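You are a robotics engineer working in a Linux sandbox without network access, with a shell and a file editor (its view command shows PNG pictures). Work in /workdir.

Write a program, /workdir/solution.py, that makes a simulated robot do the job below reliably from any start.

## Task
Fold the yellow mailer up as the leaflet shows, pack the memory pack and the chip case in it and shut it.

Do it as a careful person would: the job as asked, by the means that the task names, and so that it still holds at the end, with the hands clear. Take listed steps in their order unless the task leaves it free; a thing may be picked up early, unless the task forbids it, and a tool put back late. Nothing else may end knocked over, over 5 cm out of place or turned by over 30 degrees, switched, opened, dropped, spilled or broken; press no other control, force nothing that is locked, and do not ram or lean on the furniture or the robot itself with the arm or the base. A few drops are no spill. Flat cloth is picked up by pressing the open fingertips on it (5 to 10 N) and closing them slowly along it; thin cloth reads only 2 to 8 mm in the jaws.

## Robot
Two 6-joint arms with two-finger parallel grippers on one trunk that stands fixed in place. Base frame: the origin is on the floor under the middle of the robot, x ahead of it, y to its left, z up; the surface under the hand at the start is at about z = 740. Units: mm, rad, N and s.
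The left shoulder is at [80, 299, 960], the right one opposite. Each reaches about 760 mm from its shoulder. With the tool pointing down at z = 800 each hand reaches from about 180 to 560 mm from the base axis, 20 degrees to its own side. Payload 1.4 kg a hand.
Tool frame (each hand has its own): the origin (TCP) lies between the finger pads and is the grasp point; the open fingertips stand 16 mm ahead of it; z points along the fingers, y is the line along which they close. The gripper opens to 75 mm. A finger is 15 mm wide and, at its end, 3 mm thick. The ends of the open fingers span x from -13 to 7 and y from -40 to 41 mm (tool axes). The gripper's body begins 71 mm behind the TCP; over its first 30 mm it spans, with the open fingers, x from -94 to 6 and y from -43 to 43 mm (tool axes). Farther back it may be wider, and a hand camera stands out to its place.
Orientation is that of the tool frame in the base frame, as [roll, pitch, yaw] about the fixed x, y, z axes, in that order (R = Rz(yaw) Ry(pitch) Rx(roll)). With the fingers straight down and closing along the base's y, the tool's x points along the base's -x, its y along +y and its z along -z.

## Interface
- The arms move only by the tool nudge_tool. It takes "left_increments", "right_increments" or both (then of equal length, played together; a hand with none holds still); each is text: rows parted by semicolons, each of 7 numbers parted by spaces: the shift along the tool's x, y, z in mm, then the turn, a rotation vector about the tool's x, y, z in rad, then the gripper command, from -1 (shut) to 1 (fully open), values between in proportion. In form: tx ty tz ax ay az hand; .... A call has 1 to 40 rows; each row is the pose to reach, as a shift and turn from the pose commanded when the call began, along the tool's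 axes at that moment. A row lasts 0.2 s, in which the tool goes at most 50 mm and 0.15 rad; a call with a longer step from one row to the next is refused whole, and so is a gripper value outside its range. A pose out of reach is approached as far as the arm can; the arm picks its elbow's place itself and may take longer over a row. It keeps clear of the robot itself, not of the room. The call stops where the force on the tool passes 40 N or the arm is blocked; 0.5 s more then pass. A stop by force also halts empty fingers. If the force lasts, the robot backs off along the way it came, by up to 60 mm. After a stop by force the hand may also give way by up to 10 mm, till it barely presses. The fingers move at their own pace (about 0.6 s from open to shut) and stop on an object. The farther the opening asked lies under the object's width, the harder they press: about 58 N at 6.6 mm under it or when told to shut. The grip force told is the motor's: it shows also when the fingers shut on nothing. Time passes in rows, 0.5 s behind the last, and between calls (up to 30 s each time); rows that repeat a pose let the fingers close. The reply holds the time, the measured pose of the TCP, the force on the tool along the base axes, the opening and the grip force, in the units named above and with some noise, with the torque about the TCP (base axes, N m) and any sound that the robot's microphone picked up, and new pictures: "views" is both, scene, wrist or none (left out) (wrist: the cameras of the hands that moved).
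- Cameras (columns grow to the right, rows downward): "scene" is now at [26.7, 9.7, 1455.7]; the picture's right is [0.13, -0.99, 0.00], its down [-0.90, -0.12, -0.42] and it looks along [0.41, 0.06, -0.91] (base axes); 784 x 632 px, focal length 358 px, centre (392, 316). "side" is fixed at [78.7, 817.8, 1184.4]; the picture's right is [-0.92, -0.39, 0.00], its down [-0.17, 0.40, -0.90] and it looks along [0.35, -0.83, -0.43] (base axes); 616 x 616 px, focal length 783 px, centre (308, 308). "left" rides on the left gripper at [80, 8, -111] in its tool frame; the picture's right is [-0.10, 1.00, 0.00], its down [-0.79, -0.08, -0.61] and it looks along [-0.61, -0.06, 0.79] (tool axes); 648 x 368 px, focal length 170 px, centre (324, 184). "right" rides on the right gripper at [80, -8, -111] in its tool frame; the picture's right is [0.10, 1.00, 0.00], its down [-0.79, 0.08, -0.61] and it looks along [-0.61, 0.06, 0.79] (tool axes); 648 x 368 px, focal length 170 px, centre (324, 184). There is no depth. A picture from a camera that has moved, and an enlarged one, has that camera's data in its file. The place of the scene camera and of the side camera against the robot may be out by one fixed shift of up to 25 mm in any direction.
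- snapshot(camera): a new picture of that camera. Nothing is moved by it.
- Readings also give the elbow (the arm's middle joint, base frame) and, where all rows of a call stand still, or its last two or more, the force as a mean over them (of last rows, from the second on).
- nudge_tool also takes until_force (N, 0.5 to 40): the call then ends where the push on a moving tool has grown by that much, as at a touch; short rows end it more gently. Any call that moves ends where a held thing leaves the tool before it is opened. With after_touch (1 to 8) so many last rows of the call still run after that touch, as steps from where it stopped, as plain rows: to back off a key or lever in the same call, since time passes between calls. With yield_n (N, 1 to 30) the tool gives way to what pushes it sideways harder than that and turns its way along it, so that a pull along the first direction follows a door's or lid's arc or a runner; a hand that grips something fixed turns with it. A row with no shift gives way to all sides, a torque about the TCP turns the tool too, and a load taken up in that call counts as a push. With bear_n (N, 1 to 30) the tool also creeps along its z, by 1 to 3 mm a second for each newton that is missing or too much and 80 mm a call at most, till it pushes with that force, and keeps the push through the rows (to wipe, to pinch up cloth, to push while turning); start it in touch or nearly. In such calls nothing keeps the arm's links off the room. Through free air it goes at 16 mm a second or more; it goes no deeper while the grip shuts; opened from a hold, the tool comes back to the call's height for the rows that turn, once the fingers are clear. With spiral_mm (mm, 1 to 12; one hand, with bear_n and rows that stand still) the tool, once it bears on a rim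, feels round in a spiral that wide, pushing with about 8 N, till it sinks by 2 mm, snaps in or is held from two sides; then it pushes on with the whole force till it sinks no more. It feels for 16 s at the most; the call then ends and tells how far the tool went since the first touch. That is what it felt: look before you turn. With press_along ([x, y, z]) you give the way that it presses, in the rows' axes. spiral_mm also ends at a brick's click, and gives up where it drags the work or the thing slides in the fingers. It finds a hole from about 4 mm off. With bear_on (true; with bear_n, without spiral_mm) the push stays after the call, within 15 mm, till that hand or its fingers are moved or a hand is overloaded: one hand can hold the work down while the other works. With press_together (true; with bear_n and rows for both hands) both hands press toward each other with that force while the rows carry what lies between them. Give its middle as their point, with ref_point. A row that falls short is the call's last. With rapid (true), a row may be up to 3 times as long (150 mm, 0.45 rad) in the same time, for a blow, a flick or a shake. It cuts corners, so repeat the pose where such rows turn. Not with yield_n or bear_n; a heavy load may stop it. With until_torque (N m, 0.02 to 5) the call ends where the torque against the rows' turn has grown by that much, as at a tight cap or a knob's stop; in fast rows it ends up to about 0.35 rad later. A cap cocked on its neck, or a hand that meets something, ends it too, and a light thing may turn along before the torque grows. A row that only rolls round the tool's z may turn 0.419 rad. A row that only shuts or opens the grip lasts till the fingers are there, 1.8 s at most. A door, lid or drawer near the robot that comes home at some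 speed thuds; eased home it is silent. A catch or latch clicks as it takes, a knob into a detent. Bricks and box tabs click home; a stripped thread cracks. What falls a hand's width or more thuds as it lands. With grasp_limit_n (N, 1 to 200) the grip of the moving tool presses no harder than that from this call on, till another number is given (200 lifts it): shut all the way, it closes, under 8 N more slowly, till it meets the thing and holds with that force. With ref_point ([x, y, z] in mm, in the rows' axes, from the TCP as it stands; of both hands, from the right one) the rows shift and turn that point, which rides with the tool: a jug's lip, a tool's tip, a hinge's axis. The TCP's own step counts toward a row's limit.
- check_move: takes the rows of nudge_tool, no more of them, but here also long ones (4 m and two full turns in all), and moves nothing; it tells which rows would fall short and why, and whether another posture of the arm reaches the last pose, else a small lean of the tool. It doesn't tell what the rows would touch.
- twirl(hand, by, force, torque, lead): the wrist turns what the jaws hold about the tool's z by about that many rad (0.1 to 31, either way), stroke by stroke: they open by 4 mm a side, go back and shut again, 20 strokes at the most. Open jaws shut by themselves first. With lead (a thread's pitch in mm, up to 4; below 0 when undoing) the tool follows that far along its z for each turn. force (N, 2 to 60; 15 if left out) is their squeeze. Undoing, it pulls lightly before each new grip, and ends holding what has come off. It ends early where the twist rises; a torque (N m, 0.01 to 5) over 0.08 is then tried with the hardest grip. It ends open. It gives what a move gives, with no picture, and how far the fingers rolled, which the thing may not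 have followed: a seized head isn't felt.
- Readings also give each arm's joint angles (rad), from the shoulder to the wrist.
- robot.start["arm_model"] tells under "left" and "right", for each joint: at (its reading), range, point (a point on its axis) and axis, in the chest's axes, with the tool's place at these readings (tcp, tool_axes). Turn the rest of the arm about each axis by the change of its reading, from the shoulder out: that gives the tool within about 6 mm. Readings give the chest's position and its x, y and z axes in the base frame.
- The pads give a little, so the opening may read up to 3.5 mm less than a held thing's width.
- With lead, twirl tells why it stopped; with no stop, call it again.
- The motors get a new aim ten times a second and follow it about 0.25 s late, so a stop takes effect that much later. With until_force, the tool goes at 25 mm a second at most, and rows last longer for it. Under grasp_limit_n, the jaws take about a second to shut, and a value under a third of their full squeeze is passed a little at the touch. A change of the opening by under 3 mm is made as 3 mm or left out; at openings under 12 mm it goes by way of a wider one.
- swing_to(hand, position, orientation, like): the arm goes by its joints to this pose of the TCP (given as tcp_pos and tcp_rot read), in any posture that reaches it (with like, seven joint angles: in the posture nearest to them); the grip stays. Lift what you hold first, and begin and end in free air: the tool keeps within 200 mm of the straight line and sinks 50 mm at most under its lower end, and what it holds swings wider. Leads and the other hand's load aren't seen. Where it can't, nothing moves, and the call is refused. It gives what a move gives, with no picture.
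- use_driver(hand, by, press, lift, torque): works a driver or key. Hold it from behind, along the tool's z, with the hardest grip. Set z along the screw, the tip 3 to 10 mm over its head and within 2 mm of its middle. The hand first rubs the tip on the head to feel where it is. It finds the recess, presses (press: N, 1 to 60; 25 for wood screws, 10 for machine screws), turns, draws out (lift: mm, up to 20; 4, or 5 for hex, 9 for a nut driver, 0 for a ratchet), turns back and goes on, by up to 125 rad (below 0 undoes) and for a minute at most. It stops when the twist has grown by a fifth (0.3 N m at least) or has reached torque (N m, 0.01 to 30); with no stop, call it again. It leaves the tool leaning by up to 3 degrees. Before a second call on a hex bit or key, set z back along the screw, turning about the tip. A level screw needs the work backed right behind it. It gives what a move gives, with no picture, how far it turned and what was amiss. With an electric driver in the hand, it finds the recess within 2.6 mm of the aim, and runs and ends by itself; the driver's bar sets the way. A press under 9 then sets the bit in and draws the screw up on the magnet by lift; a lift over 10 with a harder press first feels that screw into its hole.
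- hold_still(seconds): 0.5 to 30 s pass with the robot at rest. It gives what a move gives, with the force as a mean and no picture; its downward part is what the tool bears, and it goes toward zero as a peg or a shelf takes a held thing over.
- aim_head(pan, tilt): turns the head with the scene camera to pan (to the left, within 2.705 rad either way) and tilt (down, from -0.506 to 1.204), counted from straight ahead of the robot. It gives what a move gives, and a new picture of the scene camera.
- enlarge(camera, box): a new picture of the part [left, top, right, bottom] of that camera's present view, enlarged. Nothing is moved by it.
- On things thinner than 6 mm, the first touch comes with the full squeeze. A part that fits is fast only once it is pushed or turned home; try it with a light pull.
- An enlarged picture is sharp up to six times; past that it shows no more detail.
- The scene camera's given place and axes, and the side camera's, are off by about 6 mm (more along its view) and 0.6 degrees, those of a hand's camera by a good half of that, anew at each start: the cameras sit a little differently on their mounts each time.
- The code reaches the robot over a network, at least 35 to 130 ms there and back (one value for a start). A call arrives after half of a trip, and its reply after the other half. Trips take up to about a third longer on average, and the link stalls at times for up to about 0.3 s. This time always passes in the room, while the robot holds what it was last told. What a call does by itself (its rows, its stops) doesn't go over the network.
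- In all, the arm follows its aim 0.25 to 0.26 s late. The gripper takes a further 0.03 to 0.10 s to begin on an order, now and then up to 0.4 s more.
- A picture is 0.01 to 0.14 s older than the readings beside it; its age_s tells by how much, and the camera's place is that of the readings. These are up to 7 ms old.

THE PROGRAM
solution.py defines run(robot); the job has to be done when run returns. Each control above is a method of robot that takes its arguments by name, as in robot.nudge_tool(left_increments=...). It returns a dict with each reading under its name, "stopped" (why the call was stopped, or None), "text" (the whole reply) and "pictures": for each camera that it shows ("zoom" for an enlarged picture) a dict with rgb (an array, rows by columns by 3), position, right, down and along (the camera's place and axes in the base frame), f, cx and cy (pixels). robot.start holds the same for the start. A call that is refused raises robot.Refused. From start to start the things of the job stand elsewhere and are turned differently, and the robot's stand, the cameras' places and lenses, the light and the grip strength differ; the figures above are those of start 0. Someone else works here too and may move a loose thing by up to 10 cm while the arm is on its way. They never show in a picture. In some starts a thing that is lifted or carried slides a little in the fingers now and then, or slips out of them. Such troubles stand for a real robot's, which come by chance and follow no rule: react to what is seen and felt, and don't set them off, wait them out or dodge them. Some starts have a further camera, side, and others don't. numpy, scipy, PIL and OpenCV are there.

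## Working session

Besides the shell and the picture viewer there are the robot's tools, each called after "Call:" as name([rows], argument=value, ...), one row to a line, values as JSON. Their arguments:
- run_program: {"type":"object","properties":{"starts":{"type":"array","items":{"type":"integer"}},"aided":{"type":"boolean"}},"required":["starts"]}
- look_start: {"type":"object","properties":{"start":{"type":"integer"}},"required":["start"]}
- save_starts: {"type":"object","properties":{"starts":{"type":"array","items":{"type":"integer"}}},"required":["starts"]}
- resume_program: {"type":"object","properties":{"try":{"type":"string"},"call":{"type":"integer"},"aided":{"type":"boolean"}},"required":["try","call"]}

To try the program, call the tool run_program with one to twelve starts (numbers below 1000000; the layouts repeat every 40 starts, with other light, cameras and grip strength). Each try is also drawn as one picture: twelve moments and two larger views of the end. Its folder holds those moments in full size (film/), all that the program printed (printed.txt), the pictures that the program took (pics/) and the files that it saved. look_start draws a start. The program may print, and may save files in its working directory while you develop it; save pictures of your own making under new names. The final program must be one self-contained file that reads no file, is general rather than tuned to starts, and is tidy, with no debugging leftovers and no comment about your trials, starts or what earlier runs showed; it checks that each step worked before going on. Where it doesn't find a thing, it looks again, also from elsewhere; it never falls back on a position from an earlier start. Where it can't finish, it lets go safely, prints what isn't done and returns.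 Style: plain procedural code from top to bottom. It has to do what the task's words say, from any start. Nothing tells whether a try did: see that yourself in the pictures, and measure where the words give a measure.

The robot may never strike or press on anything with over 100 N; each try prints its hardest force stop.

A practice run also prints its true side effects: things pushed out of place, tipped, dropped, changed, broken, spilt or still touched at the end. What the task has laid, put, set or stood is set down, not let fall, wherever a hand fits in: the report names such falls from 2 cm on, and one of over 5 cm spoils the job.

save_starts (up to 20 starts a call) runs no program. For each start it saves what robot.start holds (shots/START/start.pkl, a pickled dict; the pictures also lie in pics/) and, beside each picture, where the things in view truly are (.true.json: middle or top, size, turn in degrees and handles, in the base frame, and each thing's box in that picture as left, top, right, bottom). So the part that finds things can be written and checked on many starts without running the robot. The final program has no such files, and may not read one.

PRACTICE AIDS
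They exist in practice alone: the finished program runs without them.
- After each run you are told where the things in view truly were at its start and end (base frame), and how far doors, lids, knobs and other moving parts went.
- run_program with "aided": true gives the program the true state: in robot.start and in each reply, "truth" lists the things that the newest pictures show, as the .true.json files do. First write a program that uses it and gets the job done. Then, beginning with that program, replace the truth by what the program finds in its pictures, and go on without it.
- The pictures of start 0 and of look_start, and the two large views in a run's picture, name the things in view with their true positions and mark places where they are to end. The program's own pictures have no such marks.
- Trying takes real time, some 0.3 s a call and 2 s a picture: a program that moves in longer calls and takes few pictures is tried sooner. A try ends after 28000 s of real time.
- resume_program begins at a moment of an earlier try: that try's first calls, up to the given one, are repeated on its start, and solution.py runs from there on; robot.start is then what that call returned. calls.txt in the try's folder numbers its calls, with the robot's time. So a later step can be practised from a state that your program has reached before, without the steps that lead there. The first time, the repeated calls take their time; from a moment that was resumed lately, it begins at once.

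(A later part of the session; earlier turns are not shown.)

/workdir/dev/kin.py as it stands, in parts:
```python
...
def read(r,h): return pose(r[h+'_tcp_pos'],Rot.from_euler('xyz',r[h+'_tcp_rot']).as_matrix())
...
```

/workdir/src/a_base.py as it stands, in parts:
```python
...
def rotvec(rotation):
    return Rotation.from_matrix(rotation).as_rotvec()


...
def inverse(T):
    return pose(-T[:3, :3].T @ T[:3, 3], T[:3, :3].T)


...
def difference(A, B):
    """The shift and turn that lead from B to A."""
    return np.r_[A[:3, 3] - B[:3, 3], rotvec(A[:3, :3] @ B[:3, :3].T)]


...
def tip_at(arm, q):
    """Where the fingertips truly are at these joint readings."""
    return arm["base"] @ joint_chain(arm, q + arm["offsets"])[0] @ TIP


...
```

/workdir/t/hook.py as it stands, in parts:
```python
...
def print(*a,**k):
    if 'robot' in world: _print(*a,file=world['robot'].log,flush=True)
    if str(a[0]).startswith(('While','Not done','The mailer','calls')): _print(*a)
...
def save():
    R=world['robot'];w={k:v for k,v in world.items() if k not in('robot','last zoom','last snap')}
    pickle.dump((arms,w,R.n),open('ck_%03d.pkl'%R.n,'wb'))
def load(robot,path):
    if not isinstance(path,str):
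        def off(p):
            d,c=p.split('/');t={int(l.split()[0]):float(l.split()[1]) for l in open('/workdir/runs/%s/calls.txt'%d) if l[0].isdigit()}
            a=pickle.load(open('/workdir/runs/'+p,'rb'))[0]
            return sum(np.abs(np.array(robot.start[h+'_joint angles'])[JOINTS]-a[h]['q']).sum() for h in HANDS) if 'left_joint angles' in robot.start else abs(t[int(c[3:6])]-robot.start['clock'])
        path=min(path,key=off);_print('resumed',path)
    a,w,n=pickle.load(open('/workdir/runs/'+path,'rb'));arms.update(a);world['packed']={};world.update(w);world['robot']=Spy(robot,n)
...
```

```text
truly, at the start (base frame, mm): yellow mailer middle [357.0, 89.0, 741.0], turned -107.0 degrees; memory pack middle [404.0, 425.0, 748.0], turned -83.0 degrees; yellow mailer inside top [361.0, 88.0, 743.0], turned -107.0 degrees; chip case middle [474.0, -203.0, 748.0], turned 35.0 degrees; yellow mailer left front ear middle [314.0, 217.0, 741.0], turned to -0.0 degrees (shut 90.0, open 0.0); yellow mailer left outer wall middle [393.0, 204.0, 741.0], turned to -0.0 degrees (shut 90.0, open 0.0); yellow mailer left wall top middle [402.0, 236.0, 741.0], turned to -0.0 degrees (shut 90.0, open 0.0); yellow mailer left inner wall middle [412.0, 266.0, 741.0], turned to -0.0 degrees (shut 90.0, open 0.0); yellow mailer front wall middle [280.0, 113.0, 741.0], turned to 0.0 degrees (shut 90.0, open 0.0); yellow mailer left back ear middle [466.0, 171.0, 741.0], turned to 0.0 degrees (shut 90.0, open 0.0); yellow mailer back wall middle [435.0, 65.0, 741.0], turned to -0.0 degrees (shut 90.0, open 0.0); yellow mailer right front ear middle [249.0, 7.0, 741.0], turned to -0.0 degrees (shut 90.0, open 0.0); yellow mailer left lid wing middle [541.0, 139.0, 741.0],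 turned to 0.0 degrees (shut 90.0, open 0.0); yellow mailer right outer wall middle [322.0, -26.0, 741.0], turned to -0.0 degrees (shut 90.0, open 0.0); yellow mailer lid middle [511.0, 42.0, 741.0], turned to -0.0 degrees (shut 90.0, open 0.0); yellow mailer right back ear middle [401.0, -39.0, 741.0], turned to 0.0 degrees (shut 90.0, open 0.0)
truly, at the end (base frame, mm): yellow mailer middle [382.0, 6.0, 741.0], turned -94.0 degrees; memory pack middle [392.0, 5.0, 751.0], turned 86.0 degrees; yellow mailer inside top [386.0, 6.0, 743.0], turned -94.0 degrees; chip case middle [390.0, 6.0, 767.0], turned -3.0 degrees; yellow mailer left wall top middle [388.0, 93.0, 800.0], turned to 92.6 degrees (shut 90.0, open 0.0); yellow mailer left front ear middle [359.0, 95.0, 770.0], turned to 89.4 degrees (shut 90.0, open 0.0); yellow mailer right wall top middle [377.0, -82.0, 800.0], turned to 94.0 degrees (shut 90.0, open 0.0); yellow mailer right front ear middle [347.0, -80.0, 770.0], turned to 89.4 degrees (shut 90.0, open 0.0); yellow mailer left outer wall middle [388.0, 97.0, 771.0], turned to 89.5 degrees (shut 90.0, open 0.0); yellow mailer right outer wall middle [376.0, -85.0, 771.0], turned to 89.6 degrees (shut 90.0, open 0.0); yellow mailer left inner wall middle [388.0, 90.0, 772.0], turned to 86.7 degrees (shut 90.0, open 0.0); yellow mailer left lid wing middle [387.0, 84.0, 779.0], turned to 92.3 degrees (shut 90.0, open 0.0); yellow mailer right inner wall middle [377.0, -78.0, 771.0], turned to 85.3 degrees (shut 90.0, open 0.0); yellow mailer right lid wing middle [377.0, -73.0, 779.0], turned to 92.2 degrees (shut 90.0, open 0.0); yellow mailer right back ear middle [405.0, -83.0, 769.0], turned to 89.5 degrees (shut 90.0, open 0.0); yellow mailer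 left back ear middle [416.0, 91.0, 769.0], turned to 89.5 degrees (shut 90.0, open 0.0)
truly, parts that move: yellow mailer left front ear turns from 90 (shut) to 0 (open) degrees: -0 at the start, -21.1 to 160.8 on the way, 89.4 at the end; yellow mailer left outer wall turns from 90 (shut) to 0 (open) degrees: -0 at the start, -0.1 to 90.5 on the way, 89.5 at the end; yellow mailer left wall top turns from 90 (shut) to 0 (open) degrees: -0 at the start, -0 to 93.6 on the way, 92.6 at the end; yellow mailer left inner wall turns from 90 (shut) to 0 (open) degrees: -0 at the start, -0 to 107.4 on the way, 86.7 at the end; yellow mailer front wall turns from 90 (shut) to 0 (open) degrees: 0 at the start, -4.7 to 146.1 on the way, 89.1 at the end; yellow mailer left back ear turns from 90 (shut) to 0 (open) degrees: 0 at the start, -34.3 to 160.3 on the way, 89.5 at the end; yellow mailer back wall turns from 90 (shut) to 0 (open) degrees: -0 at the start, -0.1 to 150.2 on the way, 91.2 at the end; yellow mailer right front ear turns from 90 (shut) to 0 (open) degrees: -0 at the start, -21.1 to 156.3 on the way, 89.4 at the end
The mailer is folded, packed and shut.
calls 483 clock 1030.1 clicks 2

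start 28: the program ran to its end; ended at 998 s after 472 calls; force stops 0; side effects: none; picture: runs/103_start28/film.png
truly, at the start (base frame, mm): yellow mailer middle [391.0, 20.0, 741.0], turned -77.0 degrees; memory pack middle [348.0, 392.0, 748.0], turned -86.0 degrees; yellow mailer inside top [395.0, 21.0, 743.0], turned -77.0 degrees; chip case middle [412.0, -278.0, 748.0], turned -31.0 degrees; yellow mailer left wall top middle [356.0, 169.0, 741.0], turned to -0.0 degrees (shut 90.0, open 0.0); yellow mailer right front ear middle [339.0, -106.0, 741.0], turned to -0.0 degrees (shut 90.0, open 0.0); yellow mailer left outer wall middle [363.0, 137.0, 741.0], turned to -0.0 degrees (shut 90.0, open 0.0); yellow mailer left inner wall middle [348.0, 200.0, 741.0], turned to -0.0 degrees (shut 90.0, open 0.0); yellow mailer left back ear middle [443.0, 145.0, 741.0], turned to 0.0 degrees (shut 90.0, open 0.0); yellow mailer left front ear middle [288.0, 108.0, 741.0], turned to -0.0 degrees (shut 90.0, open 0.0); yellow mailer right outer wall middle [419.0, -97.0, 741.0], turned to -0.0 degrees (shut 90.0, open 0.0); yellow mailer right wall top middle [427.0, -129.0, 741.0], turned to -0.0 degrees (shut 90.0, open 0.0); yellow mailer front wall middle [313.0, 1.0, 741.0], turned to 0.0 degrees (shut 90.0, open 0.0); yellow mailer right inner wall middle [434.0, -160.0, 741.0], turned to -0.0 degrees (shut 90.0, open 0.0); yellow mailer left lid wing middle [524.0, 155.0, 741.0], turned to 0.0 degrees (shut 90.0, open 0.0); yellow mailer back wall middle [470.0, 39.0, 741.0], turned to -0.0 degrees (shut 90.0, open 0.0)
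truly, at the end (base frame, mm): yellow mailer middle [385.0, -2.0, 741.0], turned -94.0 degrees; memory pack middle [394.0, -2.0, 751.0], turned 87.0 degrees; yellow mailer inside top [389.0, -2.0, 743.0], turned -94.0 degrees; chip case middle [397.0, -1.0, 767.0], turned -3.0 degrees; yellow mailer right wall top middle [378.0, -89.0, 800.0], turned to 94.1 degrees (shut 90.0, open 0.0); yellow mailer right front ear middle [349.0, -87.0, 770.0], turned to 89.4 degrees (shut 90.0, open 0.0); yellow mailer left wall top middle [391.0, 85.0, 800.0], turned to 94.0 degrees (shut 90.0, open 0.0); yellow mailer left front ear middle [362.0, 88.0, 770.0], turned to 89.4 degrees (shut 90.0, open 0.0); yellow mailer right outer wall middle [378.0, -93.0, 771.0], turned to 89.6 degrees (shut 90.0, open 0.0); yellow mailer right inner wall middle [379.0, -86.0, 771.0], turned to 85.2 degrees (shut 90.0, open 0.0); yellow mailer left outer wall middle [391.0, 89.0, 771.0], turned to 89.5 degrees (shut 90.0, open 0.0); yellow mailer right lid wing middle [380.0, -81.0, 777.0], turned to 92.1 degrees (shut 90.0, open 0.0); yellow mailer left inner wall middle [391.0, 82.0, 771.0], turned to 85.3 degrees (shut 90.0, open 0.0); yellow mailer left lid wing middle [392.0, 78.0, 777.0], turned to 89.0 degrees (shut 90.0, open 0.0); yellow mailer right back ear middle [407.0, -91.0, 769.0], turned to 89.5 degrees (shut 90.0, open 0.0); yellow mailer left back ear middle [419.0, 83.0, 769.0], turned to 89.5 degrees (shut 90.0, open 0.0)
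truly, parts that move: yellow mailer left wall top turns from 90 (shut) to 0 (open) degrees: -0 at the start, -0 to 95 on the way, 94 at the end; yellow mailer right front ear turns from 90 (shut) to 0 (open) degrees: -0 at the start, -20.2 to 155 on the way, 89.4 at the end; yellow mailer left outer wall turns from 90 (shut) to 0 (open) degrees: -0 at the start, -0.1 to 90.5 on the way, 89.5 at the end; yellow mailer left inner wall turns from 90 (shut) to 0 (open) degrees: -0 at the start, -0.1 to 108.5 on the way, 85.3 at the end; yellow mailer left back ear turns from 90 (shut) to 0 (open) degrees: 0 at the start, -35.2 to 162.4 on the way, 89.5 at the end; yellow mailer left front ear turns from 90 (shut) to 0 (open) degrees: -0 at the start, -20.2 to 156 on the way, 89.4 at the end; yellow mailer right outer wall turns from 90 (shut) to 0 (open) degrees: -0 at the start, -0.1 to 90.4 on the way, 89.6 at the end; yellow mailer right wall top turns from 90 (shut) to 0 (open) degrees: -0 at the start, -0.1 to 94.8 on the way, 94.1 at the end
The mailer is folded, packed and shut.
calls 472 clock 997.8 clicks 2

start 31: the program ran to its end; ended at 1076 s after 512 calls; force stops 0; side effects: none; picture: runs/103_start31/film.png
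truly, at the start (base frame, mm): yellow mailer middle [380.0, 116.0, 741.0], turned -77.0 degrees; memory pack middle [376.0, 422.0, 748.0], turned -43.0 degrees; yellow mailer inside top [384.0, 116.0, 743.0], turned -77.0 degrees; chip case middle [448.0, -167.0, 748.0], turned -14.0 degrees; yellow mailer right front ear middle [327.0, -10.0, 741.0], turned to -0.0 degrees (shut 90.0, open 0.0); yellow mailer front wall middle [301.0, 97.0, 741.0], turned to 0.0 degrees (shut 90.0, open 0.0); yellow mailer right outer wall middle [407.0, -2.0, 741.0], turned to -0.0 degrees (shut 90.0, open 0.0); yellow mailer right wall top middle [415.0, -34.0, 741.0], turned to -0.0 degrees (shut 90.0, open 0.0); yellow mailer right inner wall middle [422.0, -65.0, 741.0], turned to -0.0 degrees (shut 90.0, open 0.0); yellow mailer left outer wall middle [352.0, 233.0, 741.0], turned to -0.0 degrees (shut 90.0, open 0.0); yellow mailer left wall top middle [345.0, 265.0, 741.0], turned to -0.0 degrees (shut 90.0, open 0.0); yellow mailer left front ear middle [277.0, 204.0, 741.0], turned to -0.0 degrees (shut 90.0, open 0.0); yellow mailer left inner wall middle [337.0, 296.0, 741.0], turned to -0.0 degrees (shut 90.0, open 0.0); yellow mailer left back ear middle [432.0, 241.0, 741.0], turned to 0.0 degrees (shut 90.0, open 0.0); yellow mailer right back ear middle [482.0, 27.0, 741.0], turned to 0.0 degrees (shut 90.0, open 0.0); yellow mailer back wall middle [459.0, 134.0, 741.0], turned to -0.0 degrees (shut 90.0, open 0.0)
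truly, at the end (base frame, mm): yellow mailer middle [374.0, 2.0, 741.0], turned -90.0 degrees; memory pack middle [378.0, 3.0, 751.0], turned -91.0 degrees; yellow mailer inside top [378.0, 1.0, 743.0], turned -90.0 degrees; chip case middle [379.0, 0.0, 767.0], turned -1.0 degrees; yellow mailer right wall top middle [373.0, -86.0, 800.0], turned to 91.8 degrees (shut 90.0, open 0.0); yellow mailer right front ear middle [344.0, -86.0, 770.0], turned to 89.4 degrees (shut 90.0, open 0.0); yellow mailer left wall top middle [374.0, 89.0, 800.0], turned to 93.5 degrees (shut 90.0, open 0.0); yellow mailer left front ear middle [345.0, 89.0, 770.0], turned to 89.4 degrees (shut 90.0, open 0.0); yellow mailer right outer wall middle [373.0, -90.0, 771.0], turned to 89.5 degrees (shut 90.0, open 0.0); yellow mailer left outer wall middle [374.0, 93.0, 771.0], turned to 89.5 degrees (shut 90.0, open 0.0); yellow mailer right inner wall middle [373.0, -82.0, 772.0], turned to 87.5 degrees (shut 90.0, open 0.0); yellow mailer right lid wing middle [373.0, -78.0, 779.0], turned to 88.9 degrees (shut 90.0, open 0.0); yellow mailer left lid wing middle [375.0, 81.0, 779.0], turned to 88.9 degrees (shut 90.0, open 0.0); yellow mailer left inner wall middle [374.0, 85.0, 771.0], turned to 85.8 degrees (shut 90.0, open 0.0); yellow mailer right back ear middle [401.0, -86.0, 769.0], turned to 89.5 degrees (shut 90.0, open 0.0); yellow mailer left back ear middle [403.0, 89.0, 769.0], turned to 89.5 degrees (shut 90.0, open 0.0)
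truly, parts that move: yellow mailer right front ear turns from 90 (shut) to 0 (open) degrees: -0 at the start, -24.5 to 153.6 on the way, 89.4 at the end; yellow mailer front wall turns from 90 (shut) to 0 (open) degrees: 0 at the start, -5.1 to 147.4 on the way, 89.1 at the end; yellow mailer right outer wall turns from 90 (shut) to 0 (open) degrees: -0 at the start, -0.1 to 90.4 on the way, 89.5 at the end; yellow mailer right wall top turns from 90 (shut) to 0 (open) degrees: -0 at the start, -0.1 to 93 on the way, 91.8 at the end; yellow mailer right inner wall turns from 90 (shut) to 0 (open) degrees: -0 at the start, -0 to 109.4 on the way, 87.5 at the end; yellow mailer left outer wall turns from 90 (shut) to 0 (open) degrees: -0 at the start, -0.1 to 90.5 on the way, 89.5 at the end; yellow mailer left wall top turns from 90 (shut) to 0 (open) degrees: -0 at the start, -0 to 94.7 on the way, 93.5 at the end; yellow mailer left front ear turns from 90 (shut) to 0 (open) degrees: -0 at the start, -24.5 to 159.8 on the way, 89.4 at the end
The mailer is folded, packed and shut.
calls 512 clock 1076.0 clicks 2

start 32: the program ran to its end; ended at 1000 s after 477 calls; force stops 0; side effects: none; picture: runs/103_start32/film.png
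truly, at the start (base frame, mm): yellow mailer middle [401.0, 95.0, 741.0], turned -83.0 degrees; memory pack middle [462.0, 417.0, 748.0], turned 127.0 degrees; yellow mailer inside top [405.0, 95.0, 743.0], turned -83.0 degrees; chip case middle [384.0, -287.0, 748.0], turned 24.0 degrees; yellow mailer right front ear middle [336.0, -25.0, 741.0], turned to -0.0 degrees (shut 90.0, open 0.0); yellow mailer right inner wall middle [425.0, -89.0, 741.0], turned to -0.0 degrees (shut 90.0, open 0.0); yellow mailer right wall top middle [421.0, -58.0, 741.0], turned to -0.0 degrees (shut 90.0, open 0.0); yellow mailer right outer wall middle [416.0, -25.0, 741.0], turned to -0.0 degrees (shut 90.0, open 0.0); yellow mailer front wall middle [321.0, 84.0, 741.0], turned to 0.0 degrees (shut 90.0, open 0.0); yellow mailer right back ear middle [494.0, -4.0, 741.0], turned to 0.0 degrees (shut 90.0, open 0.0); yellow mailer back wall middle [481.0, 105.0, 741.0], turned to -0.0 degrees (shut 90.0, open 0.0); yellow mailer right lid wing middle [573.0, 15.0, 741.0], turned to 0.0 degrees (shut 90.0, open 0.0); yellow mailer left front ear middle [308.0, 193.0, 741.0], turned to -0.0 degrees (shut 90.0, open 0.0); yellow mailer left inner wall middle [377.0, 278.0, 741.0], turned to -0.0 degrees (shut 90.0, open 0.0); yellow mailer left outer wall middle [385.0, 214.0, 741.0], turned to -0.0 degrees (shut 90.0, open 0.0); yellow mailer lid middle [560.0, 115.0, 741.0], turned to -0.0 degrees (shut 90.0, open 0.0)
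truly, at the end (base frame, mm): yellow mailer middle [380.0, -2.0, 741.0], turned -91.0 degrees; memory pack middle [390.0, -4.0, 751.0], turned 88.0 degrees; yellow mailer inside top [384.0, -2.0, 743.0], turned -91.0 degrees; chip case middle [390.0, -4.0, 767.0], turned -1.0 degrees; yellow mailer right wall top middle [378.0, -89.0, 800.0], turned to 93.7 degrees (shut 90.0, open 0.0); yellow mailer right front ear middle [349.0, -89.0, 770.0], turned to 89.4 degrees (shut 90.0, open 0.0); yellow mailer right outer wall middle [378.0, -93.0, 771.0], turned to 89.5 degrees (shut 90.0, open 0.0); yellow mailer left wall top middle [381.0, 86.0, 800.0], turned to 91.9 degrees (shut 90.0, open 0.0); yellow mailer left front ear middle [352.0, 86.0, 770.0], turned to 89.4 degrees (shut 90.0, open 0.0); yellow mailer right inner wall middle [379.0, -86.0, 771.0], turned to 85.6 degrees (shut 90.0, open 0.0); yellow mailer right lid wing middle [380.0, -82.0, 777.0], turned to 89.0 degrees (shut 90.0, open 0.0); yellow mailer left outer wall middle [381.0, 89.0, 771.0], turned to 89.5 degrees (shut 90.0, open 0.0); yellow mailer right back ear middle [407.0, -90.0, 769.0], turned to 89.5 degrees (shut 90.0, open 0.0); yellow mailer left inner wall middle [381.0, 82.0, 772.0], turned to 87.4 degrees (shut 90.0, open 0.0); yellow mailer left lid wing middle [382.0, 77.0, 777.0], turned to 92.4 degrees (shut 90.0, open 0.0); yellow mailer left back ear middle [410.0, 85.0, 769.0], turned to 89.5 degrees (shut 90.0, open 0.0)
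truly, parts that move: yellow mailer right front ear turns from 90 (shut) to 0 (open) degrees: -0 at the start, -20.4 to 154.8 on the way, 89.4 at the end; yellow mailer right inner wall turns from 90 (shut) to 0 (open) degrees: -0 at the start, -0 to 108.3 on the way, 85.6 at the end; yellow mailer right wall top turns from 90 (shut) to 0 (open) degrees: -0 at the start, -0.2 to 94.8 on the way, 93.7 at the end; yellow mailer right outer wall turns from 90 (shut) to 0 (open) degrees: -0 at the start, -0.1 to 90.4 on the way, 89.5 at the end; yellow mailer front wall turns from 90 (shut) to 0 (open) degrees: 0 at the start, -4.2 to 145.8 on the way, 89.1 at the end; yellow mailer right back ear turns from 90 (shut) to 0 (open) degrees: 0 at the start, -35.1 to 158.9 on the way, 89.5 at the end; yellow mailer back wall turns from 90 (shut) to 0 (open) degrees: -0 at the start, -0.1 to 150.4 on the way, 91.3 at the end; yellow mailer right lid wing turns from 90 (shut) to 0 (open) degrees: 0 at the start, 0 to 150.8 on the way, 89 at the end
The mailer is folded, packed and shut.
calls 477 clock 999.6 clicks 2

start 33: the program ran to its end; ended at 275 s after 150 calls; force stops 0; side effects: none; picture: runs/103_start33/film.png
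truly, at the start (base frame, mm): yellow mailer middle [363.0, -30.0, 741.0], turned -109.0 degrees; memory pack middle [406.0, 349.0, 748.0], turned -95.0 degrees; yellow mailer inside top [367.0, -32.0, 743.0], turned -109.0 degrees; chip case middle [316.0, -295.0, 748.0], turned 4.0 degrees; yellow mailer right wall top middle [314.0, -176.0, 741.0], turned to -0.0 degrees (shut 90.0, open 0.0); yellow mailer right inner wall middle [304.0, -206.0, 741.0], turned to -0.0 degrees (shut 90.0, open 0.0); yellow mailer right outer wall middle [325.0, -144.0, 741.0], turned to -0.0 degrees (shut 90.0, open 0.0); yellow mailer right back ear middle [403.0, -160.0, 741.0], turned to 0.0 degrees (shut 90.0, open 0.0); yellow mailer right front ear middle [253.0, -109.0, 741.0], turned to -0.0 degrees (shut 90.0, open 0.0); yellow mailer right lid wing middle [483.0, -178.0, 741.0], turned to 0.0 degrees (shut 90.0, open 0.0); yellow mailer back wall middle [440.0, -56.0, 741.0], turned to -0.0 degrees (shut 90.0, open 0.0); yellow mailer left front ear middle [323.0, 99.0, 741.0], turned to -0.0 degrees (shut 90.0, open 0.0); yellow mailer front wall middle [287.0, -4.0, 741.0], turned to 0.0 degrees (shut 90.0, open 0.0); yellow mailer lid middle [515.0, -82.0, 741.0], turned to -0.0 degrees (shut 90.0, open 0.0); yellow mailer left outer wall middle [402.0, 84.0, 741.0], turned to -0.0 degrees (shut 90.0, open 0.0); yellow mailer left wall top middle [413.0, 115.0, 741.0], turned to -0.0 degrees (shut 90.0, open 0.0)
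truly, at the end (base frame, mm): yellow mailer middle [377.0, -7.0, 754.0], turned -90.0 degrees; memory pack middle [406.0, 349.0, 748.0], turned -95.0 degrees; yellow mailer inside top [381.0, -7.0, 754.0], turned -90.0 degrees; chip case middle [418.0, -376.0, 748.0], turned 1.0 degrees; yellow mailer left inner wall middle [376.0, 178.0, 755.0], turned to -0.0 degrees (shut 90.0, open 0.0); yellow mailer right inner wall middle [379.0, -192.0, 755.0], turned to 0.2 degrees (shut 90.0, open 0.0); yellow mailer left front ear middle [312.0, 103.0, 790.0], turned to 0.2 degrees (shut 90.0, open 0.0); yellow mailer right front ear middle [314.0, -117.0, 790.0], turned to -0.0 degrees (shut 90.0, open 0.0); yellow mailer left wall top middle [376.0, 147.0, 754.0], turned to 0.4 degrees (shut 90.0, open 0.0); yellow mailer right wall top middle [378.0, -160.0, 754.0], turned to -0.1 degrees (shut 90.0, open 0.0); yellow mailer left outer wall middle [376.0, 114.0, 754.0], turned to 0.5 degrees (shut 90.0, open 0.0); yellow mailer right outer wall middle [378.0, -127.0, 754.0], turned to 0.6 degrees (shut 90.0, open 0.0); yellow mailer left back ear middle [454.0, 104.0, 742.0], turned to 0.2 degrees (shut 90.0, open 0.0); yellow mailer right back ear middle [456.0, -116.0, 742.0], turned to 0.5 degrees (shut 90.0, open 0.0); yellow mailer front wall middle [313.0, -7.0, 791.0], turned to 47.6 degrees (shut 90.0, open 0.0)
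truly, parts that move: yellow mailer right wall top turns from 90 (shut) to 0 (open) degrees: -0 at the start, -0.2 to -0 on the way, -0.1 at the end; yellow mailer right inner wall turns from 90 (shut) to 0 (open) degrees: -0 at the start, -0 to 0.2 on the way, 0.2 at the end; yellow mailer right outer wall turns from 90 (shut) to 0 (open) degrees: -0 at the start, -0.1 to 2.1 on the way, 0.6 at the end; yellow mailer right back ear turns from 90 (shut) to 0 (open) degrees: 0 at the start, 0 to 0.5 on the way, 0.5 at the end; yellow mailer right front ear turns from 90 (shut) to 0 (open) degrees: -0 at the start, -0 to 0.2 on the way, -0 at the end; yellow mailer right lid wing turns from 90 (shut) to 0 (open) degrees: 0 at the start, 0 to 0.3 on the way, 0.3 at the end; yellow mailer back wall turns from 90 (shut) to 0 (open) degrees: -0 at the start, -0 to 86.2 on the way, 14.5 at the end; yellow mailer left front ear turns from 90 (shut) to 0 (open) degrees: -0 at the start, -0 to 0.2 on the way, 0.2 at the end
While trying to lift the front and the back wall: the left hand cannot reach [471.  -6. 803.].
While trying to lift the front and the back wall: the left hand cannot reach [472.  -6. 803.].
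Not done: could not lift the front and the back wall, nor what comes after it: it did not work in 3 tries.
calls 150 clock 274.6 clicks 0
```

```bash
cd /workdir; cat > t/sh.py <<'E'
# compact shut_lid traces
import sys,re,glob
for d in sorted(glob.glob('/workdir/runs/%s*'%sys.argv[1])):
    t=open(d+'/log.txt').read()
    if 'shut_lid' not in t: continue
    print('==',d[14:])
    for m in re.finditer(r'T(\d+) shut_lid:\d+\n\s+right goal (\[.*?\]) is (\[.*?\]) F (\[.*?\]) gap (\S+).*\n(\s+Z\d+ (.*))?',t):
        g,i=(eval(re.sub(r'(?<=[\d.]) +',',',x)) for x in m.groups()[1:3])
        z=re.sub(r' +',' ',m[7] or '').replace('tilt 0','');z=re.sub(r'\b[lr]be=\S+|\.\d?','',z)
        print(m[1],'g %d %d e %+.0f %+.0f gap %.0f'%(g[1],g[2],i[1]-g[1],i[2]-g[2],float(m[5])),re.sub(' +',' ',z))
E
python3 t/sh.py 103_start18; python3 t/sh.py 103_start23;  python3 t/sh.py 103_start24
```

```text
== 103_start18
420 g 29 193 e +1 +0 gap 38 [ 0 -1] -0 tu=40 
422 g 39 193 e +0 +1 gap 38 [ 0 -1] -0 li=2 tu=40 
424 g 34 179 e +4 +1 gap 38 [ 0 -1] -0 tu=48 
426 g 24 169 e +2 +2 gap 38 [ 0 -1] -0 li=10 tu=60 
428 g 18 155 e +2 +3 gap 38 [ 0 -1] -0 li=12 tu=81 
430 g 17 145 e +2 -2 gap 38 [ 0 -1] -0 li=15 tu=111 
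434 g 15 136 e +3 -7 gap 30 [ 0 -5] -0 tu=136 
436 g 15 136 e +3 -7 gap 30 [ 0 -5] -0 tu=136 
439 g 0 124 e +10 -2 gap 30 [ 0 -7] -0 li=14 tu=138 
441 g -10 115 e -3 +2 gap 30 [ 0 -24] -0 li=20 tu=138 
443 g -18 105 e -5 +1 gap 30 [ 0 -24] -0 li=33 tu=140 
445 g -24 95 e -6 -2 gap 30 [ 0 -24] -0 li=46 tu=142 
447 g -28 85 e -6 -6 gap 30 [ 0 -24] -0 li=59 tu=144 
449 g -30 78 e -3 -6 gap 30 [ 0 -22] -0 li=65 tu=145 
451 g -33 78 e +6 +4 gap 42 [ -1 -16] -1 li=53 tu=132 
453 g -34 82 e +11 +6 gap 42 [ -1 -16] -1 li=48 tu=131 
455 g -38 74 e +18 +13 gap 42 [ -2 -16] -1 li=49 tu=136 
457 g -39 62 e +22 +20 gap 43 [ -2 -15] -1 tilt 7 li=60 tu=136 
461 g -39 142 e +2 +2 gap 42 [ 24 -26] 3 li=38 tu=86 
463 g -151 190 e -1 +0 gap 0 [ 24 -26] 3 li=38 tu=86 
== 103_start23
432 g 29 193 e -1 -1 gap 38 [-0 -1] 0 
434 g 39 193 e -0 -2 gap 38 [-0 -1] 0 li=2 
436 g 34 179 e +1 -1 gap 38 [-0 -1] 0 li=7 tu=49 
438 g 24 169 e +1 +0 gap 38 [-0 -1] 0 li=11 tu=59 
440 g 18 155 e +0 +2 gap 38 [-0 -1] 0 li=14 tu=80 
442 g 17 145 e -0 -2 gap 38 [-0 -1] 0 li=17 tu=107 
444 g 15 136 e +0 -2 gap 31 [-0 -1] 0 li=12 tu=124 
446 g 15 136 e -0 -2 gap 31 [-0 -1] 0 li=12 tu=124 
449 g 0 124 e +8 -1 gap 30 [-0 -2] 0 li=20 tu=133 
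451 g -10 115 e -6 -1 gap 30 [ 0 -14] 0 li=32 tu=131 
453 g -18 105 e -10 -4 gap 30 [ 0 -14] 0 li=48 tu=128 
455 g -24 95 e -10 -7 gap 30 [ -0 -11] -0 li=59 tu=127 
457 g -28 85 e -4 -8 gap 30 [-2 -6] -0 li=67 tu=126 
459 g -30 78 e -2 -5 gap 30 [-1 -3] -0 li=70 tu=125 
461 g -33 78 e +10 +7 gap 42 [-4 6] -1 li=60 tu=107 
463 g -34 82 e +16 +7 gap 42 [-4 6] -1 li=59 tu=106 
465 g -38 74 e +17 +4 gap 42 [-4 6] -1 li=73 tu=102 
467 g -39 62 e +8 -1 gap 42 [-2 4] -1 li=89 tu=91 
470 g -39 142 e -1 -2 gap 42 [-2 3] -1 li=89 tu=91 
472 g -157 190 e -1 -0 gap 0 [-2 3] -1 li=89 tu=91 
== 103_start24
393 g 29 193 e +0 -1 gap 38 [-0 -0] -0 tu=41 
395 g 39 193 e +1 +1 gap 38 [-0 -0] -0 li=2 tu=41 
397 g 34 179 e +1 +2 gap 38 [-0 -0] -0 tu=50 
399 g 24 169 e +2 +2 gap 38 [-0 -0] -0 li=8 tu=64 
401 g 18 155 e +2 +1 gap 38 [-0 -0] -0 li=11 tu=86 
403 g 17 145 e +4 -2 gap 38 [-0 -0] -0 li=12 tu=110 
405 g 15 136 e +3 -1 gap 30 [-0 -0] -0 li=11 tu=123 
407 g 15 136 e +1 -3 gap 30 [-0 -0] -0 li=12 tu=124 
410 g 0 124 e +11 +2 gap 30 [-0 -2 ] -0 li=16 tu=131 
412 g -10 115 e -6 -2 gap 30 [ 0 -7] -1 li=36 tu=125 
414 g -18 105 e -8 -3 gap 30 [ 0 -7] -1 li=48 tu=123 lw=88 
416 g -24 95 e -8 -4 gap 30 [ 0 -7] -1 li=58 tu=122 lw=88 
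418 g -28 85 e -6 -7 gap 30 [ 0 -4] -1 li=68 tu=121 lw=88 
420 g -30 78 e -3 -6 gap 30 [-0 -1] -2 li=72 tu=120 lw=88 
422 g -33 78 e +9 +6 gap 42 [-4 7] -2 li=62 tu=106 lw=88 
424 g -34 82 e +15 +6 gap 42 [-4 7] -2 li=60 tu=105 lw=88 
426 g -38 74 e +17 +4 gap 42 [-4 7] -2 li=72 tu=102 lw=88 
428 g -39 62 e +8 -1 gap 42 [0 2] -2 li=89 tu=91 lw=89 
431 g -39 142 e +2 +1 gap 42 [0 2] -2 li=89 tu=90 lw=89 
433 g -155 190 e -0 +1 gap 0 [0 2] -2 li=89 tu=90 lw=89 
```

```bash
cd /workdir; for s in 35 33 26; do python3 t/lg.py 103_start$s | cut -c1-140 | grep -v "^T\|right goal\| Z"; done; grep item runs/103_start35/log.txt
```

```text
== 103_start35
blank [328.9 107. ] 1 t2w [9.1 -11.4]
L21 find calibrate arms: [328 107] 1 
 hold memory pack 35.7 [-7.2 -1.4 4.3] tilt 1
 hold memory pack 35.7 [-6.5 -0.1 4.4] tilt 1
L45 put memory pack aside: [323 116] 1 
 hold memory pack 35.3 [-0.2 -1.9 7.3] tilt 1
 hold memory pack 35.3 [-2.8 -1.3 6. ] tilt 1
L77 put memory pack aside: [323 116] 1 
 hold memory pack 35.3 [-8.3 -2.5 4.1] tilt 0
 hold memory pack 35.3 [-9. -1.8 4. ] tilt 0
L103 put memory pack aside: [323 116] 1 
Not done: could not put the memory pack aside, nor what comes after it: it did not work in 3 tries.
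== 103_start33
blank [348.3 -7. ] -109 t2w [-14.9 24.9]
L21 find calibrate arms: [348 -7 ] -109 fr=2 
 hold chip case 47.3 [-18.4 -1.1 2.5] tilt 1
 hold chip case 47.3 [-17.1 0.5 1.7] tilt 0
L48 put chip case aside: [364 -24 ] -109 fr=0 
L60 slide to middle: [357 -8] -72 
L71 slide to middle: [377 7] -51 
L102 slide to middle: [377 7] -51 
L116 slide to middle: [377 7 ] -51 
L136 lift back wall: [377 -0] -90 fr=71 ro=2 ERR fr:48 TILT14
While trying to lift the front and the back wall: the left hand cannot reach [471. -6. 803.].
L141 lift back wall: [377 -0] -90 ERR fr:48 TILT14
While trying to lift the front and the back wall: the left hand cannot reach [472. -6. 803.].
L146 lift back wall: [377 0 ] -90 ERR fr:48 TILT14
Not done: could not lift the front and the back wall, nor what comes after it: it did not work in 3 tries.
== 103_start26
blank [340.2 125.2] -110 t2w [12.2 -23.2]
L21 find calibrate arms: [340 125] -109 fr=3 
 hold chip case 47.5 [-11.8 -0.9 2.2] tilt 1
 hold chip case 47.5 [-12.6 -0.9 2.7] tilt 0
L44 put chip case aside: [328 152] -109 
 call 49 ['drag'] ['stopped in row 6 (left hand): the force on the tool passed its limit at 40 N (the readings are from after the stop); the
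While trying to slide the mailer to the middle: the arms were stopped (stopped in row 6 (left hand): the force on the tool passed its limit 
L56 slide to middle: [332 137] -103 
L67 slide to middle: [348 70] -76 
L78 slide to middle: [379 3 ] -49 
L109 slide to middle: [379 3] -49 
L123 slide to middle: [380 2] -49 
L143 lift back wall: [370 1] -89 fr=49 ba=39 
L165 raise back wall: [372 1 ] -89 fr=83 ba=89 tu=2 lfe=-8 lbe=-13 rfe=-7 rbe=-14 
L187 fold right ears: [384 -1 ] -84 ba=78 tu=0 rfe=11 rbe=-16 li=2 
L202 fold right ears: [383 0] -89 
L224 fold right ears: [383 -0] -89 fr=74 ba=72 rfe=95 rbe=92 
L246 fold left ears: [384 0] -89 ba=69 lfe=88 lbe=95 
L260 set back wall upright: [384 0 ] -89 fr=83 ba=86 tu=-2 li=4 
L267 lift side flaps: [393 -3] -85 ba=83 
L282 lift side flaps: [380 2] -91 tu=0 li=0 
L290 lift side flaps: [384 -31] -88 ba=75 li=2 lt=6 rt=3 
L305 lift side flaps: [380 2 ] -90 fr=80 
L312 lift side flaps: [381 7] -90 lt=25 rt=18 ro=4 
L346 roll left side wall: [382 8] -90 ba=80 li=67 lt=46 lo=51 
L377 roll left side wall: [384 9] -90 li=65 lt=48 ro=2 
L392 roll left side wall: [386 1] -88 fr=77 ro=0 
L423 roll left side wall: [387 2] -88 fr=79 ba=82 
Not done: could not roll the left side wall, nor what comes after it: it did not work in 3 tries.
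  item memory pack 300 c0.28 [318.1 413.4] 16 err [ 0.1 -1.4]
  item memory pack 300 c0.28 [318.1 413.4] 16 err [ 0.1 -1.4]
  item memory pack 60 c0.24 [315.9 414.3] 16 err [-2.1 -0.4]
  item memory pack 300 c0.27 [411.3 408.3] -1 err [-1.7 -1.2]
  item memory pack 300 c0.28 [411.3 408.3] -1 err [-1.7 -1.2]
  item memory pack 60 c-0.00
  item memory pack 300 c0.26 [501.1 396.1] -1 err [-0.9 -1.1]
  item memory pack 60 c0.25 [503.6 396.3] -1 err [ 1.6 -0.9]
  item memory pack 300 c0.28 [409.  407.4] 0 err [-1.  -1.1]
  item memory pack 300 c0.28 [409.  407.4] 0 err [-1.  -1.1]
  item memory pack 60 c0.25 [408.5 408.6] 0 err [-1.5  0.1]
  item memory pack 300 c0.28 [410.4 405.3] 0 err [-0.6 -1.2]
```

```bash
cd /workdir; cat > t/cal.py <<'E'
import glob,pickle,sys,re
for f in sorted(glob.glob('/workdir/src/[a-z]_*.py')): exec(compile(open(f).read(),f.split('/')[-1],'exec'))
np.set_printoptions(precision=1,suppress=True,linewidth=200)
for pat in sys.argv[1:]:
  for d in sorted(glob.glob('/workdir/runs/%s*'%pat)):
    cks=sorted(glob.glob(d+'/ck_*.pkl'))
    if not cks: continue
    a,w,n=pickle.load(open(cks[-1],'rb'))
    for h,arm in a.items():
        r=np.array([difference(T,tip_at(arm,q)@arm['mount']) for q,T in arm['sightings']])
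        t=np.array([tip_at(arm,q)[2,3]-z for q,z in arm['touches']])
        m=inverse(arm['bracket'])@arm['mount']
        print(d[14:],h[0],len(r),'rms %.1f %.2f'%(np.sqrt((r[:,:3]**2).mean()),np.degrees(np.sqrt((r[:,3:]**2).mean()))),'touch',t,'off',np.degrees(arm['offsets']),'base',arm['base'][:3,3],np.degrees(rotvec(arm['base'][:3,:3])),'mount',m[:3,3],np.degrees(rotvec(m[:3,:3])))
E
python3 t/cal.py 103 101_start26
```

```text
103_start18 l 11 rms 0.7 0.14 touch [-0.  -0.1 -0.1] off [ 0.  -1.   1.   3.6 -1.5  0. ] base [19.9  9.4 -5.3] [ 0.5  0.  -0.1] mount [-0.6 -0.9  1.8] [0.2 0.  0.1]
103_start18 r 11 rms 0.7 0.14 touch [ 0.1 -0.2  0. ] off [-0.4  0.1  0.6 -0.6 -0.7 -0.5] base [  8.9 -11.9  -2.4] [-0.6 -0.6  0. ] mount [-3.1 -0.3  1.1] [-0.1  0.2  0.1]
103_start23 l 11 rms 0.5 0.16 touch [ 0.  -0.2  0.2] off [-0.5 -0.4 -0.  -1.7 -1.7 -1.2] base [-10.3  14.6  -1.7] [0.6 0.1 0.1] mount [-0.9  2.9 -6.6] [-0.1 -0.1 -0. ]
103_start23 r 11 rms 0.7 0.15 touch [-0.  -0.3  0.1] off [ 0.1 -1.1  0.5  3.1  0.1 -0.7] base [ 8.9 -1.7 -4. ] [-0.4  0.4  0. ] mount [ 0.8  1.4 -1. ] [0.2 0.3 0.1]
103_start24 l 11 rms 0.7 0.14 touch [-0.1 -0.2  0.1] off [-0.5 -0.3  0.1  0.6 -0.6 -3.3] base [ 0.9  5.  -3. ] [ 0.5 -0.   0. ] mount [ 1.9  2.7 -3.1] [ 0.1 -0.1 -0. ]
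103_start24 r 11 rms 0.6 0.16 touch [ 0.1 -0.3  0. ] off [ 0.5 -0.2  0.6  0.1  0.4  1.3] base [  8.7 -11.9  -2.6] [-0.6 -0.2  0. ] mount [-0.2 -1.6  2.4] [-0.2  0.2  0.1]
103_start26 l 11 rms 0.7 0.16 touch [ 0.1 -0.1  0.1] off [ 0.2  0.1  0.6 -3.6  0.6  1.4] base [-0.6  8.  -0.2] [ 0.3 -0.7  0. ] mount [-1.7  1.1  0.4] [ 0.2 -0.2 -0.1]
103_start26 r 11 rms 0.6 0.18 touch [ 0.1 -0.2  0. ] off [ 0.3 -0.8  0.4  0.9  1.7  1.6] base [-0.7 -0.7 -2.4] [-0.4  0.2  0. ] mount [-0.6  3.9  2.7] [ 0.4 -0.2 -0.1]
103_start27 l 11 rms 0.6 0.14 touch [ 0.1 -0.1 -0.1] off [-0.8 -0.4  0.6 -0.9 -0.2  2.4] base [-1.5  6.8 -2.6] [ 0.6 -0.2  0. ] mount [-0.1 -3.   8.1] [ 0.1 -0.2 -0.1]
103_start27 r 11 rms 0.7 0.15 touch [-0.1 -0.2  0.1] off [ 0.7 -0.   0.   0.1  1.  -2.8] base [ 9.5 -3.5 -2.7] [-0.2 -0.4  0.1] mount [-2.7 -0.5 -3.5] [0. 0. 0.]
103_start28 l 11 rms 0.6 0.14 touch [-0.1 -0.4  0.1] off [ 0.2 -0.8  0.6  0.1  2.4 -0.2] base [-1.6  2.  -2.7] [0.4 0.  0. ] mount [3.5 0.6 1.6] [ 0.2  0.  -0. ]
103_start28 r 11 rms 0.7 0.13 touch [ 0.  -0.4 -0. ] off [ 0.8 -0.5  0.9  1.2  1.5 -3. ] base [14.  -5.7 -2.8] [-0.5 -0.2  0.1] mount [-0.1  3.1  3.7] [-0.1  0.  -0.1]
103_start31 l 11 rms 0.6 0.13 touch [-0.  -0.1  0.1] off [-0.  -0.5  0.5 -2.2  0.3  1.7] base [-4.4  1.8 -0.7] [ 0.3 -0.   0. ] mount [ 2.5  1.2 -2.7] [-0.1 -0.1 -0.2]
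103_start31 r 11 rms 0.6 0.17 touch [ 0.  -0.   0.1] off [-0.6 -0.7  0.4 -4.  -1.8  0.9] base [-16.9 -13.2  -0.3] [-0.5  0.2 -0.1] mount [-4.2 -1.8 -0. ] [ 0.1 -0.1  0.1]
103_start32 l 11 rms 0.7 0.15 touch [-0.1 -0.4  0.2] off [-0.1 -0.5  0.8  2.6  0.4 -1.9] base [15.8  5.  -4.3] [ 0.6 -0.1 -0.1] mount [-0.8 -2.6  5.2] [-0.1 -0.   0.1]
103_start32 r 11 rms 0.6 0.17 touch [-0.2 -0.2 -0. ] off [ 0.   0.3  0.2 -0.  -0.1 -1.5] base [12.4 -7.2 -3.2] [-0.4 -0.8  0. ] mount [ 0.1 -2.9 -0.3] [0.2 0.1 0. ]
103_start33 l 11 rms 0.7 0.16 touch [ 0.1 -0.4  0.2] off [ 0.5 -0.4  0.4 -2.9  0.1 -2. ] base [-10.2  11.5   1.2] [0.2 0.1 0. ] mount [ 2.7 -1.2 -0. ] [ 0.1 -0.2 -0.2]
103_start33 r 11 rms 0.7 0.13 touch [ 0.  -0.2 -0.1] off [-1.3 -1.3  0.9  3.2 -2.5 -4.7] base [12.  -2.5 -7.3] [-0.7  0.2  0. ] mount [-1.6 -0.4 -2.9] [-0.  -0.1 -0.2]
103_start35 l 4 rms 0.2 0.06 touch [] off [ 0.6 -0.7  1.7 -3.3  1.5  1.3] base [ 1.7 -3.2  4. ] [ 0.2 -0.2 -0. ] mount [-2.1 -0.5  0.7] [ 0.1 -0.1 -0.1]
103_start35 r 4 rms 0.2 0.05 touch [] off [ 0.3  0.   0.1 -5.5 -0.9  0.6] base [-12.3 -13.3   0.1] [-0.2 -0.5 -0.1] mount [-1.2  1.  12.4] [-0.2 -0.   0. ]
101_start26 l 11 rms 0.6 0.15 touch [-0.1 -0.   0.2] off [ 0.3  0.1  0.7 -3.6  0.7  1.4] base [-0.2  8.  -0.3] [ 0.3 -0.7  0. ] mount [-1.7  1.   0.3] [ 0.2 -0.1 -0.2]
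101_start26 r 11 rms 0.7 0.21 touch [ 0.  -0.4  0. ] off [ 0.5 -0.7  0.2  1.   1.8  1.8] base [ 0.7  1.2 -2. ] [-0.2  0.1  0. ] mount [-0.8  3.6  3.2] [ 0.4 -0.1 -0.2]
```

View /workdir/runs/103_start33/film.png

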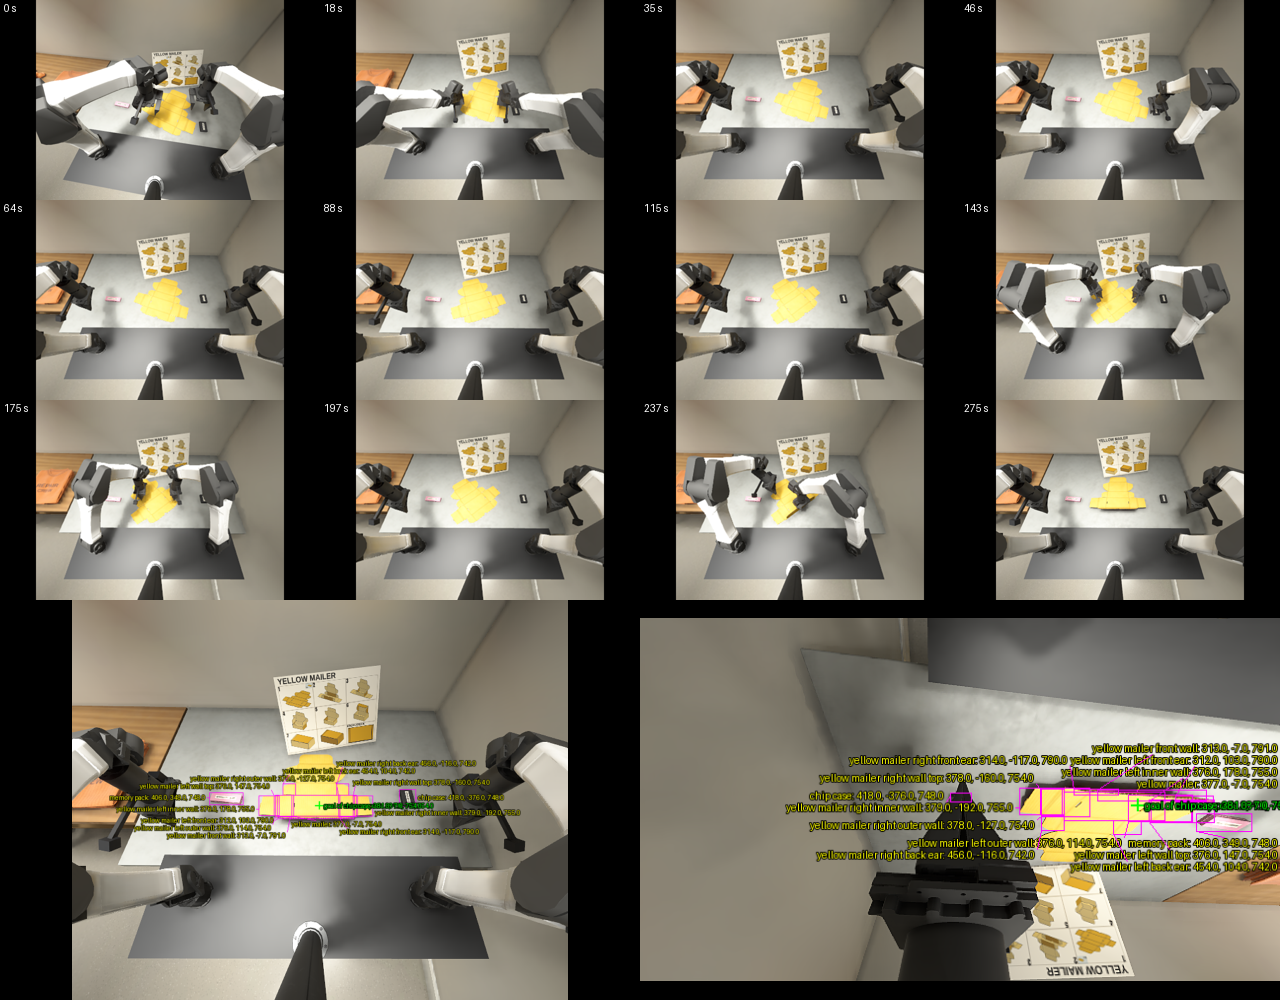

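```bash
cd /workdir; sed -n 117,136p runs/103_start33/calls.txt | tr '\n' ';'; grep -A3 "^L116" runs/103_start33/log.txt | cut -c1-250; python3 - <<'E'
from PIL import Image
import glob,pickle,cv2,numpy as np
fs=sorted(glob.glob('/workdir/runs/103_start33/film/*'))
print(fs[-3:],Image.open(fs[-1]).size)
ims=[Image.open(f) for f in fs[-2:]]
ims=[im.crop((260,130,560,400)).resize((700,630),Image.LANCZOS) for im in ims]
r=pickle.load(open('/workdir/runs/103_start33/rec_136.pkl','rb'))
z=Image.fromarray(cv2.imdecode(r['png'],1))
W=Image.new('RGB',(1484,632))
W.paste(ims[0],(0,0));W.paste(z,(700,0))
W.save('/tmp/m.png')
print({k:(v.get('now'),v.get('pivot')) for k,v in r['truth'].items()})
E
```

```text
117 205.7 s nudge_tool;118 207.1 s nudge_tool;119 209.4 s nudge_tool;120 211.0 s nudge_tool;121 214.9 s nudge_tool;122 217.5 s nudge_tool;123 220.3 s nudge_tool;124 222.0 s nudge_tool;125 226.0 s nudge_tool;126 228.6 s hold_still;127 230.9 s nudge_tool;128 233.7 s nudge_tool;129 236.7 s nudge_tool;130 239.3 s nudge_tool;131 243.1 s nudge_tool;132 244.6 s nudge_tool;133 245.8 s nudge_tool;134 247.9 s nudge_tool;135 252.1 s nudge_tool;136 252.2 s enlarge;L116 196s [slide the mailer to the middle] [377.5   7. ] -51.5 moved [ 0.2 -0.2] 0.0  
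L136 252s [lift the front and the back wall] [377.   -0.2] -90.0 moved [ 0.2 -3. ] -0.0 fr=71 ro=2  ERR fr:48 TILT14
While trying to lift the front and the back wall: the left hand cannot reach [471.  -6. 803.].
L141 260s [lift the front and the back wall] [377.5  -0.2] -90.0 moved [0.  0.5] 0.0 fr=70 ro=2  ERR fr:48 TILT14
['/workdir/runs/103_start33/film/09_197s.png', '/workdir/runs/103_start33/film/10_237s.png', '/workdir/runs/103_start33/film/11_275s.png'] (640, 400)
{'': (None, None), 'memory pack': (None, None), 'inside': (None, None), 'chip case': (None, None), 'left inner wall': (-0.0, [376.0, 150.0, 754.0]), 'right inner wall': (0.2, [378.0, -163.0, 754.0]), 'right front ear': (-0.0, [313.0, -95.0, 792.0]), 'left front ear': (0.2, [312.0, 80.0, 792.0]), 'right wall top': (-0.1, [378.0, -157.0, 754.0]), 'left wall top': (0.4, [376.0, 143.0, 754.0]), 'right outer wall': (0.6, [378.0, -98.0, 754.0]), 'left outer wall': (0.5, [376.0, 84.0, 754.0]), 'left back ear': (0.2, [457.0, 81.0, 742.0]), 'right back ear': (0.5, [458.0, -94.0, 742.0]), 'front wall': (47.6, [327.0, -7.0, 766.0])}
```

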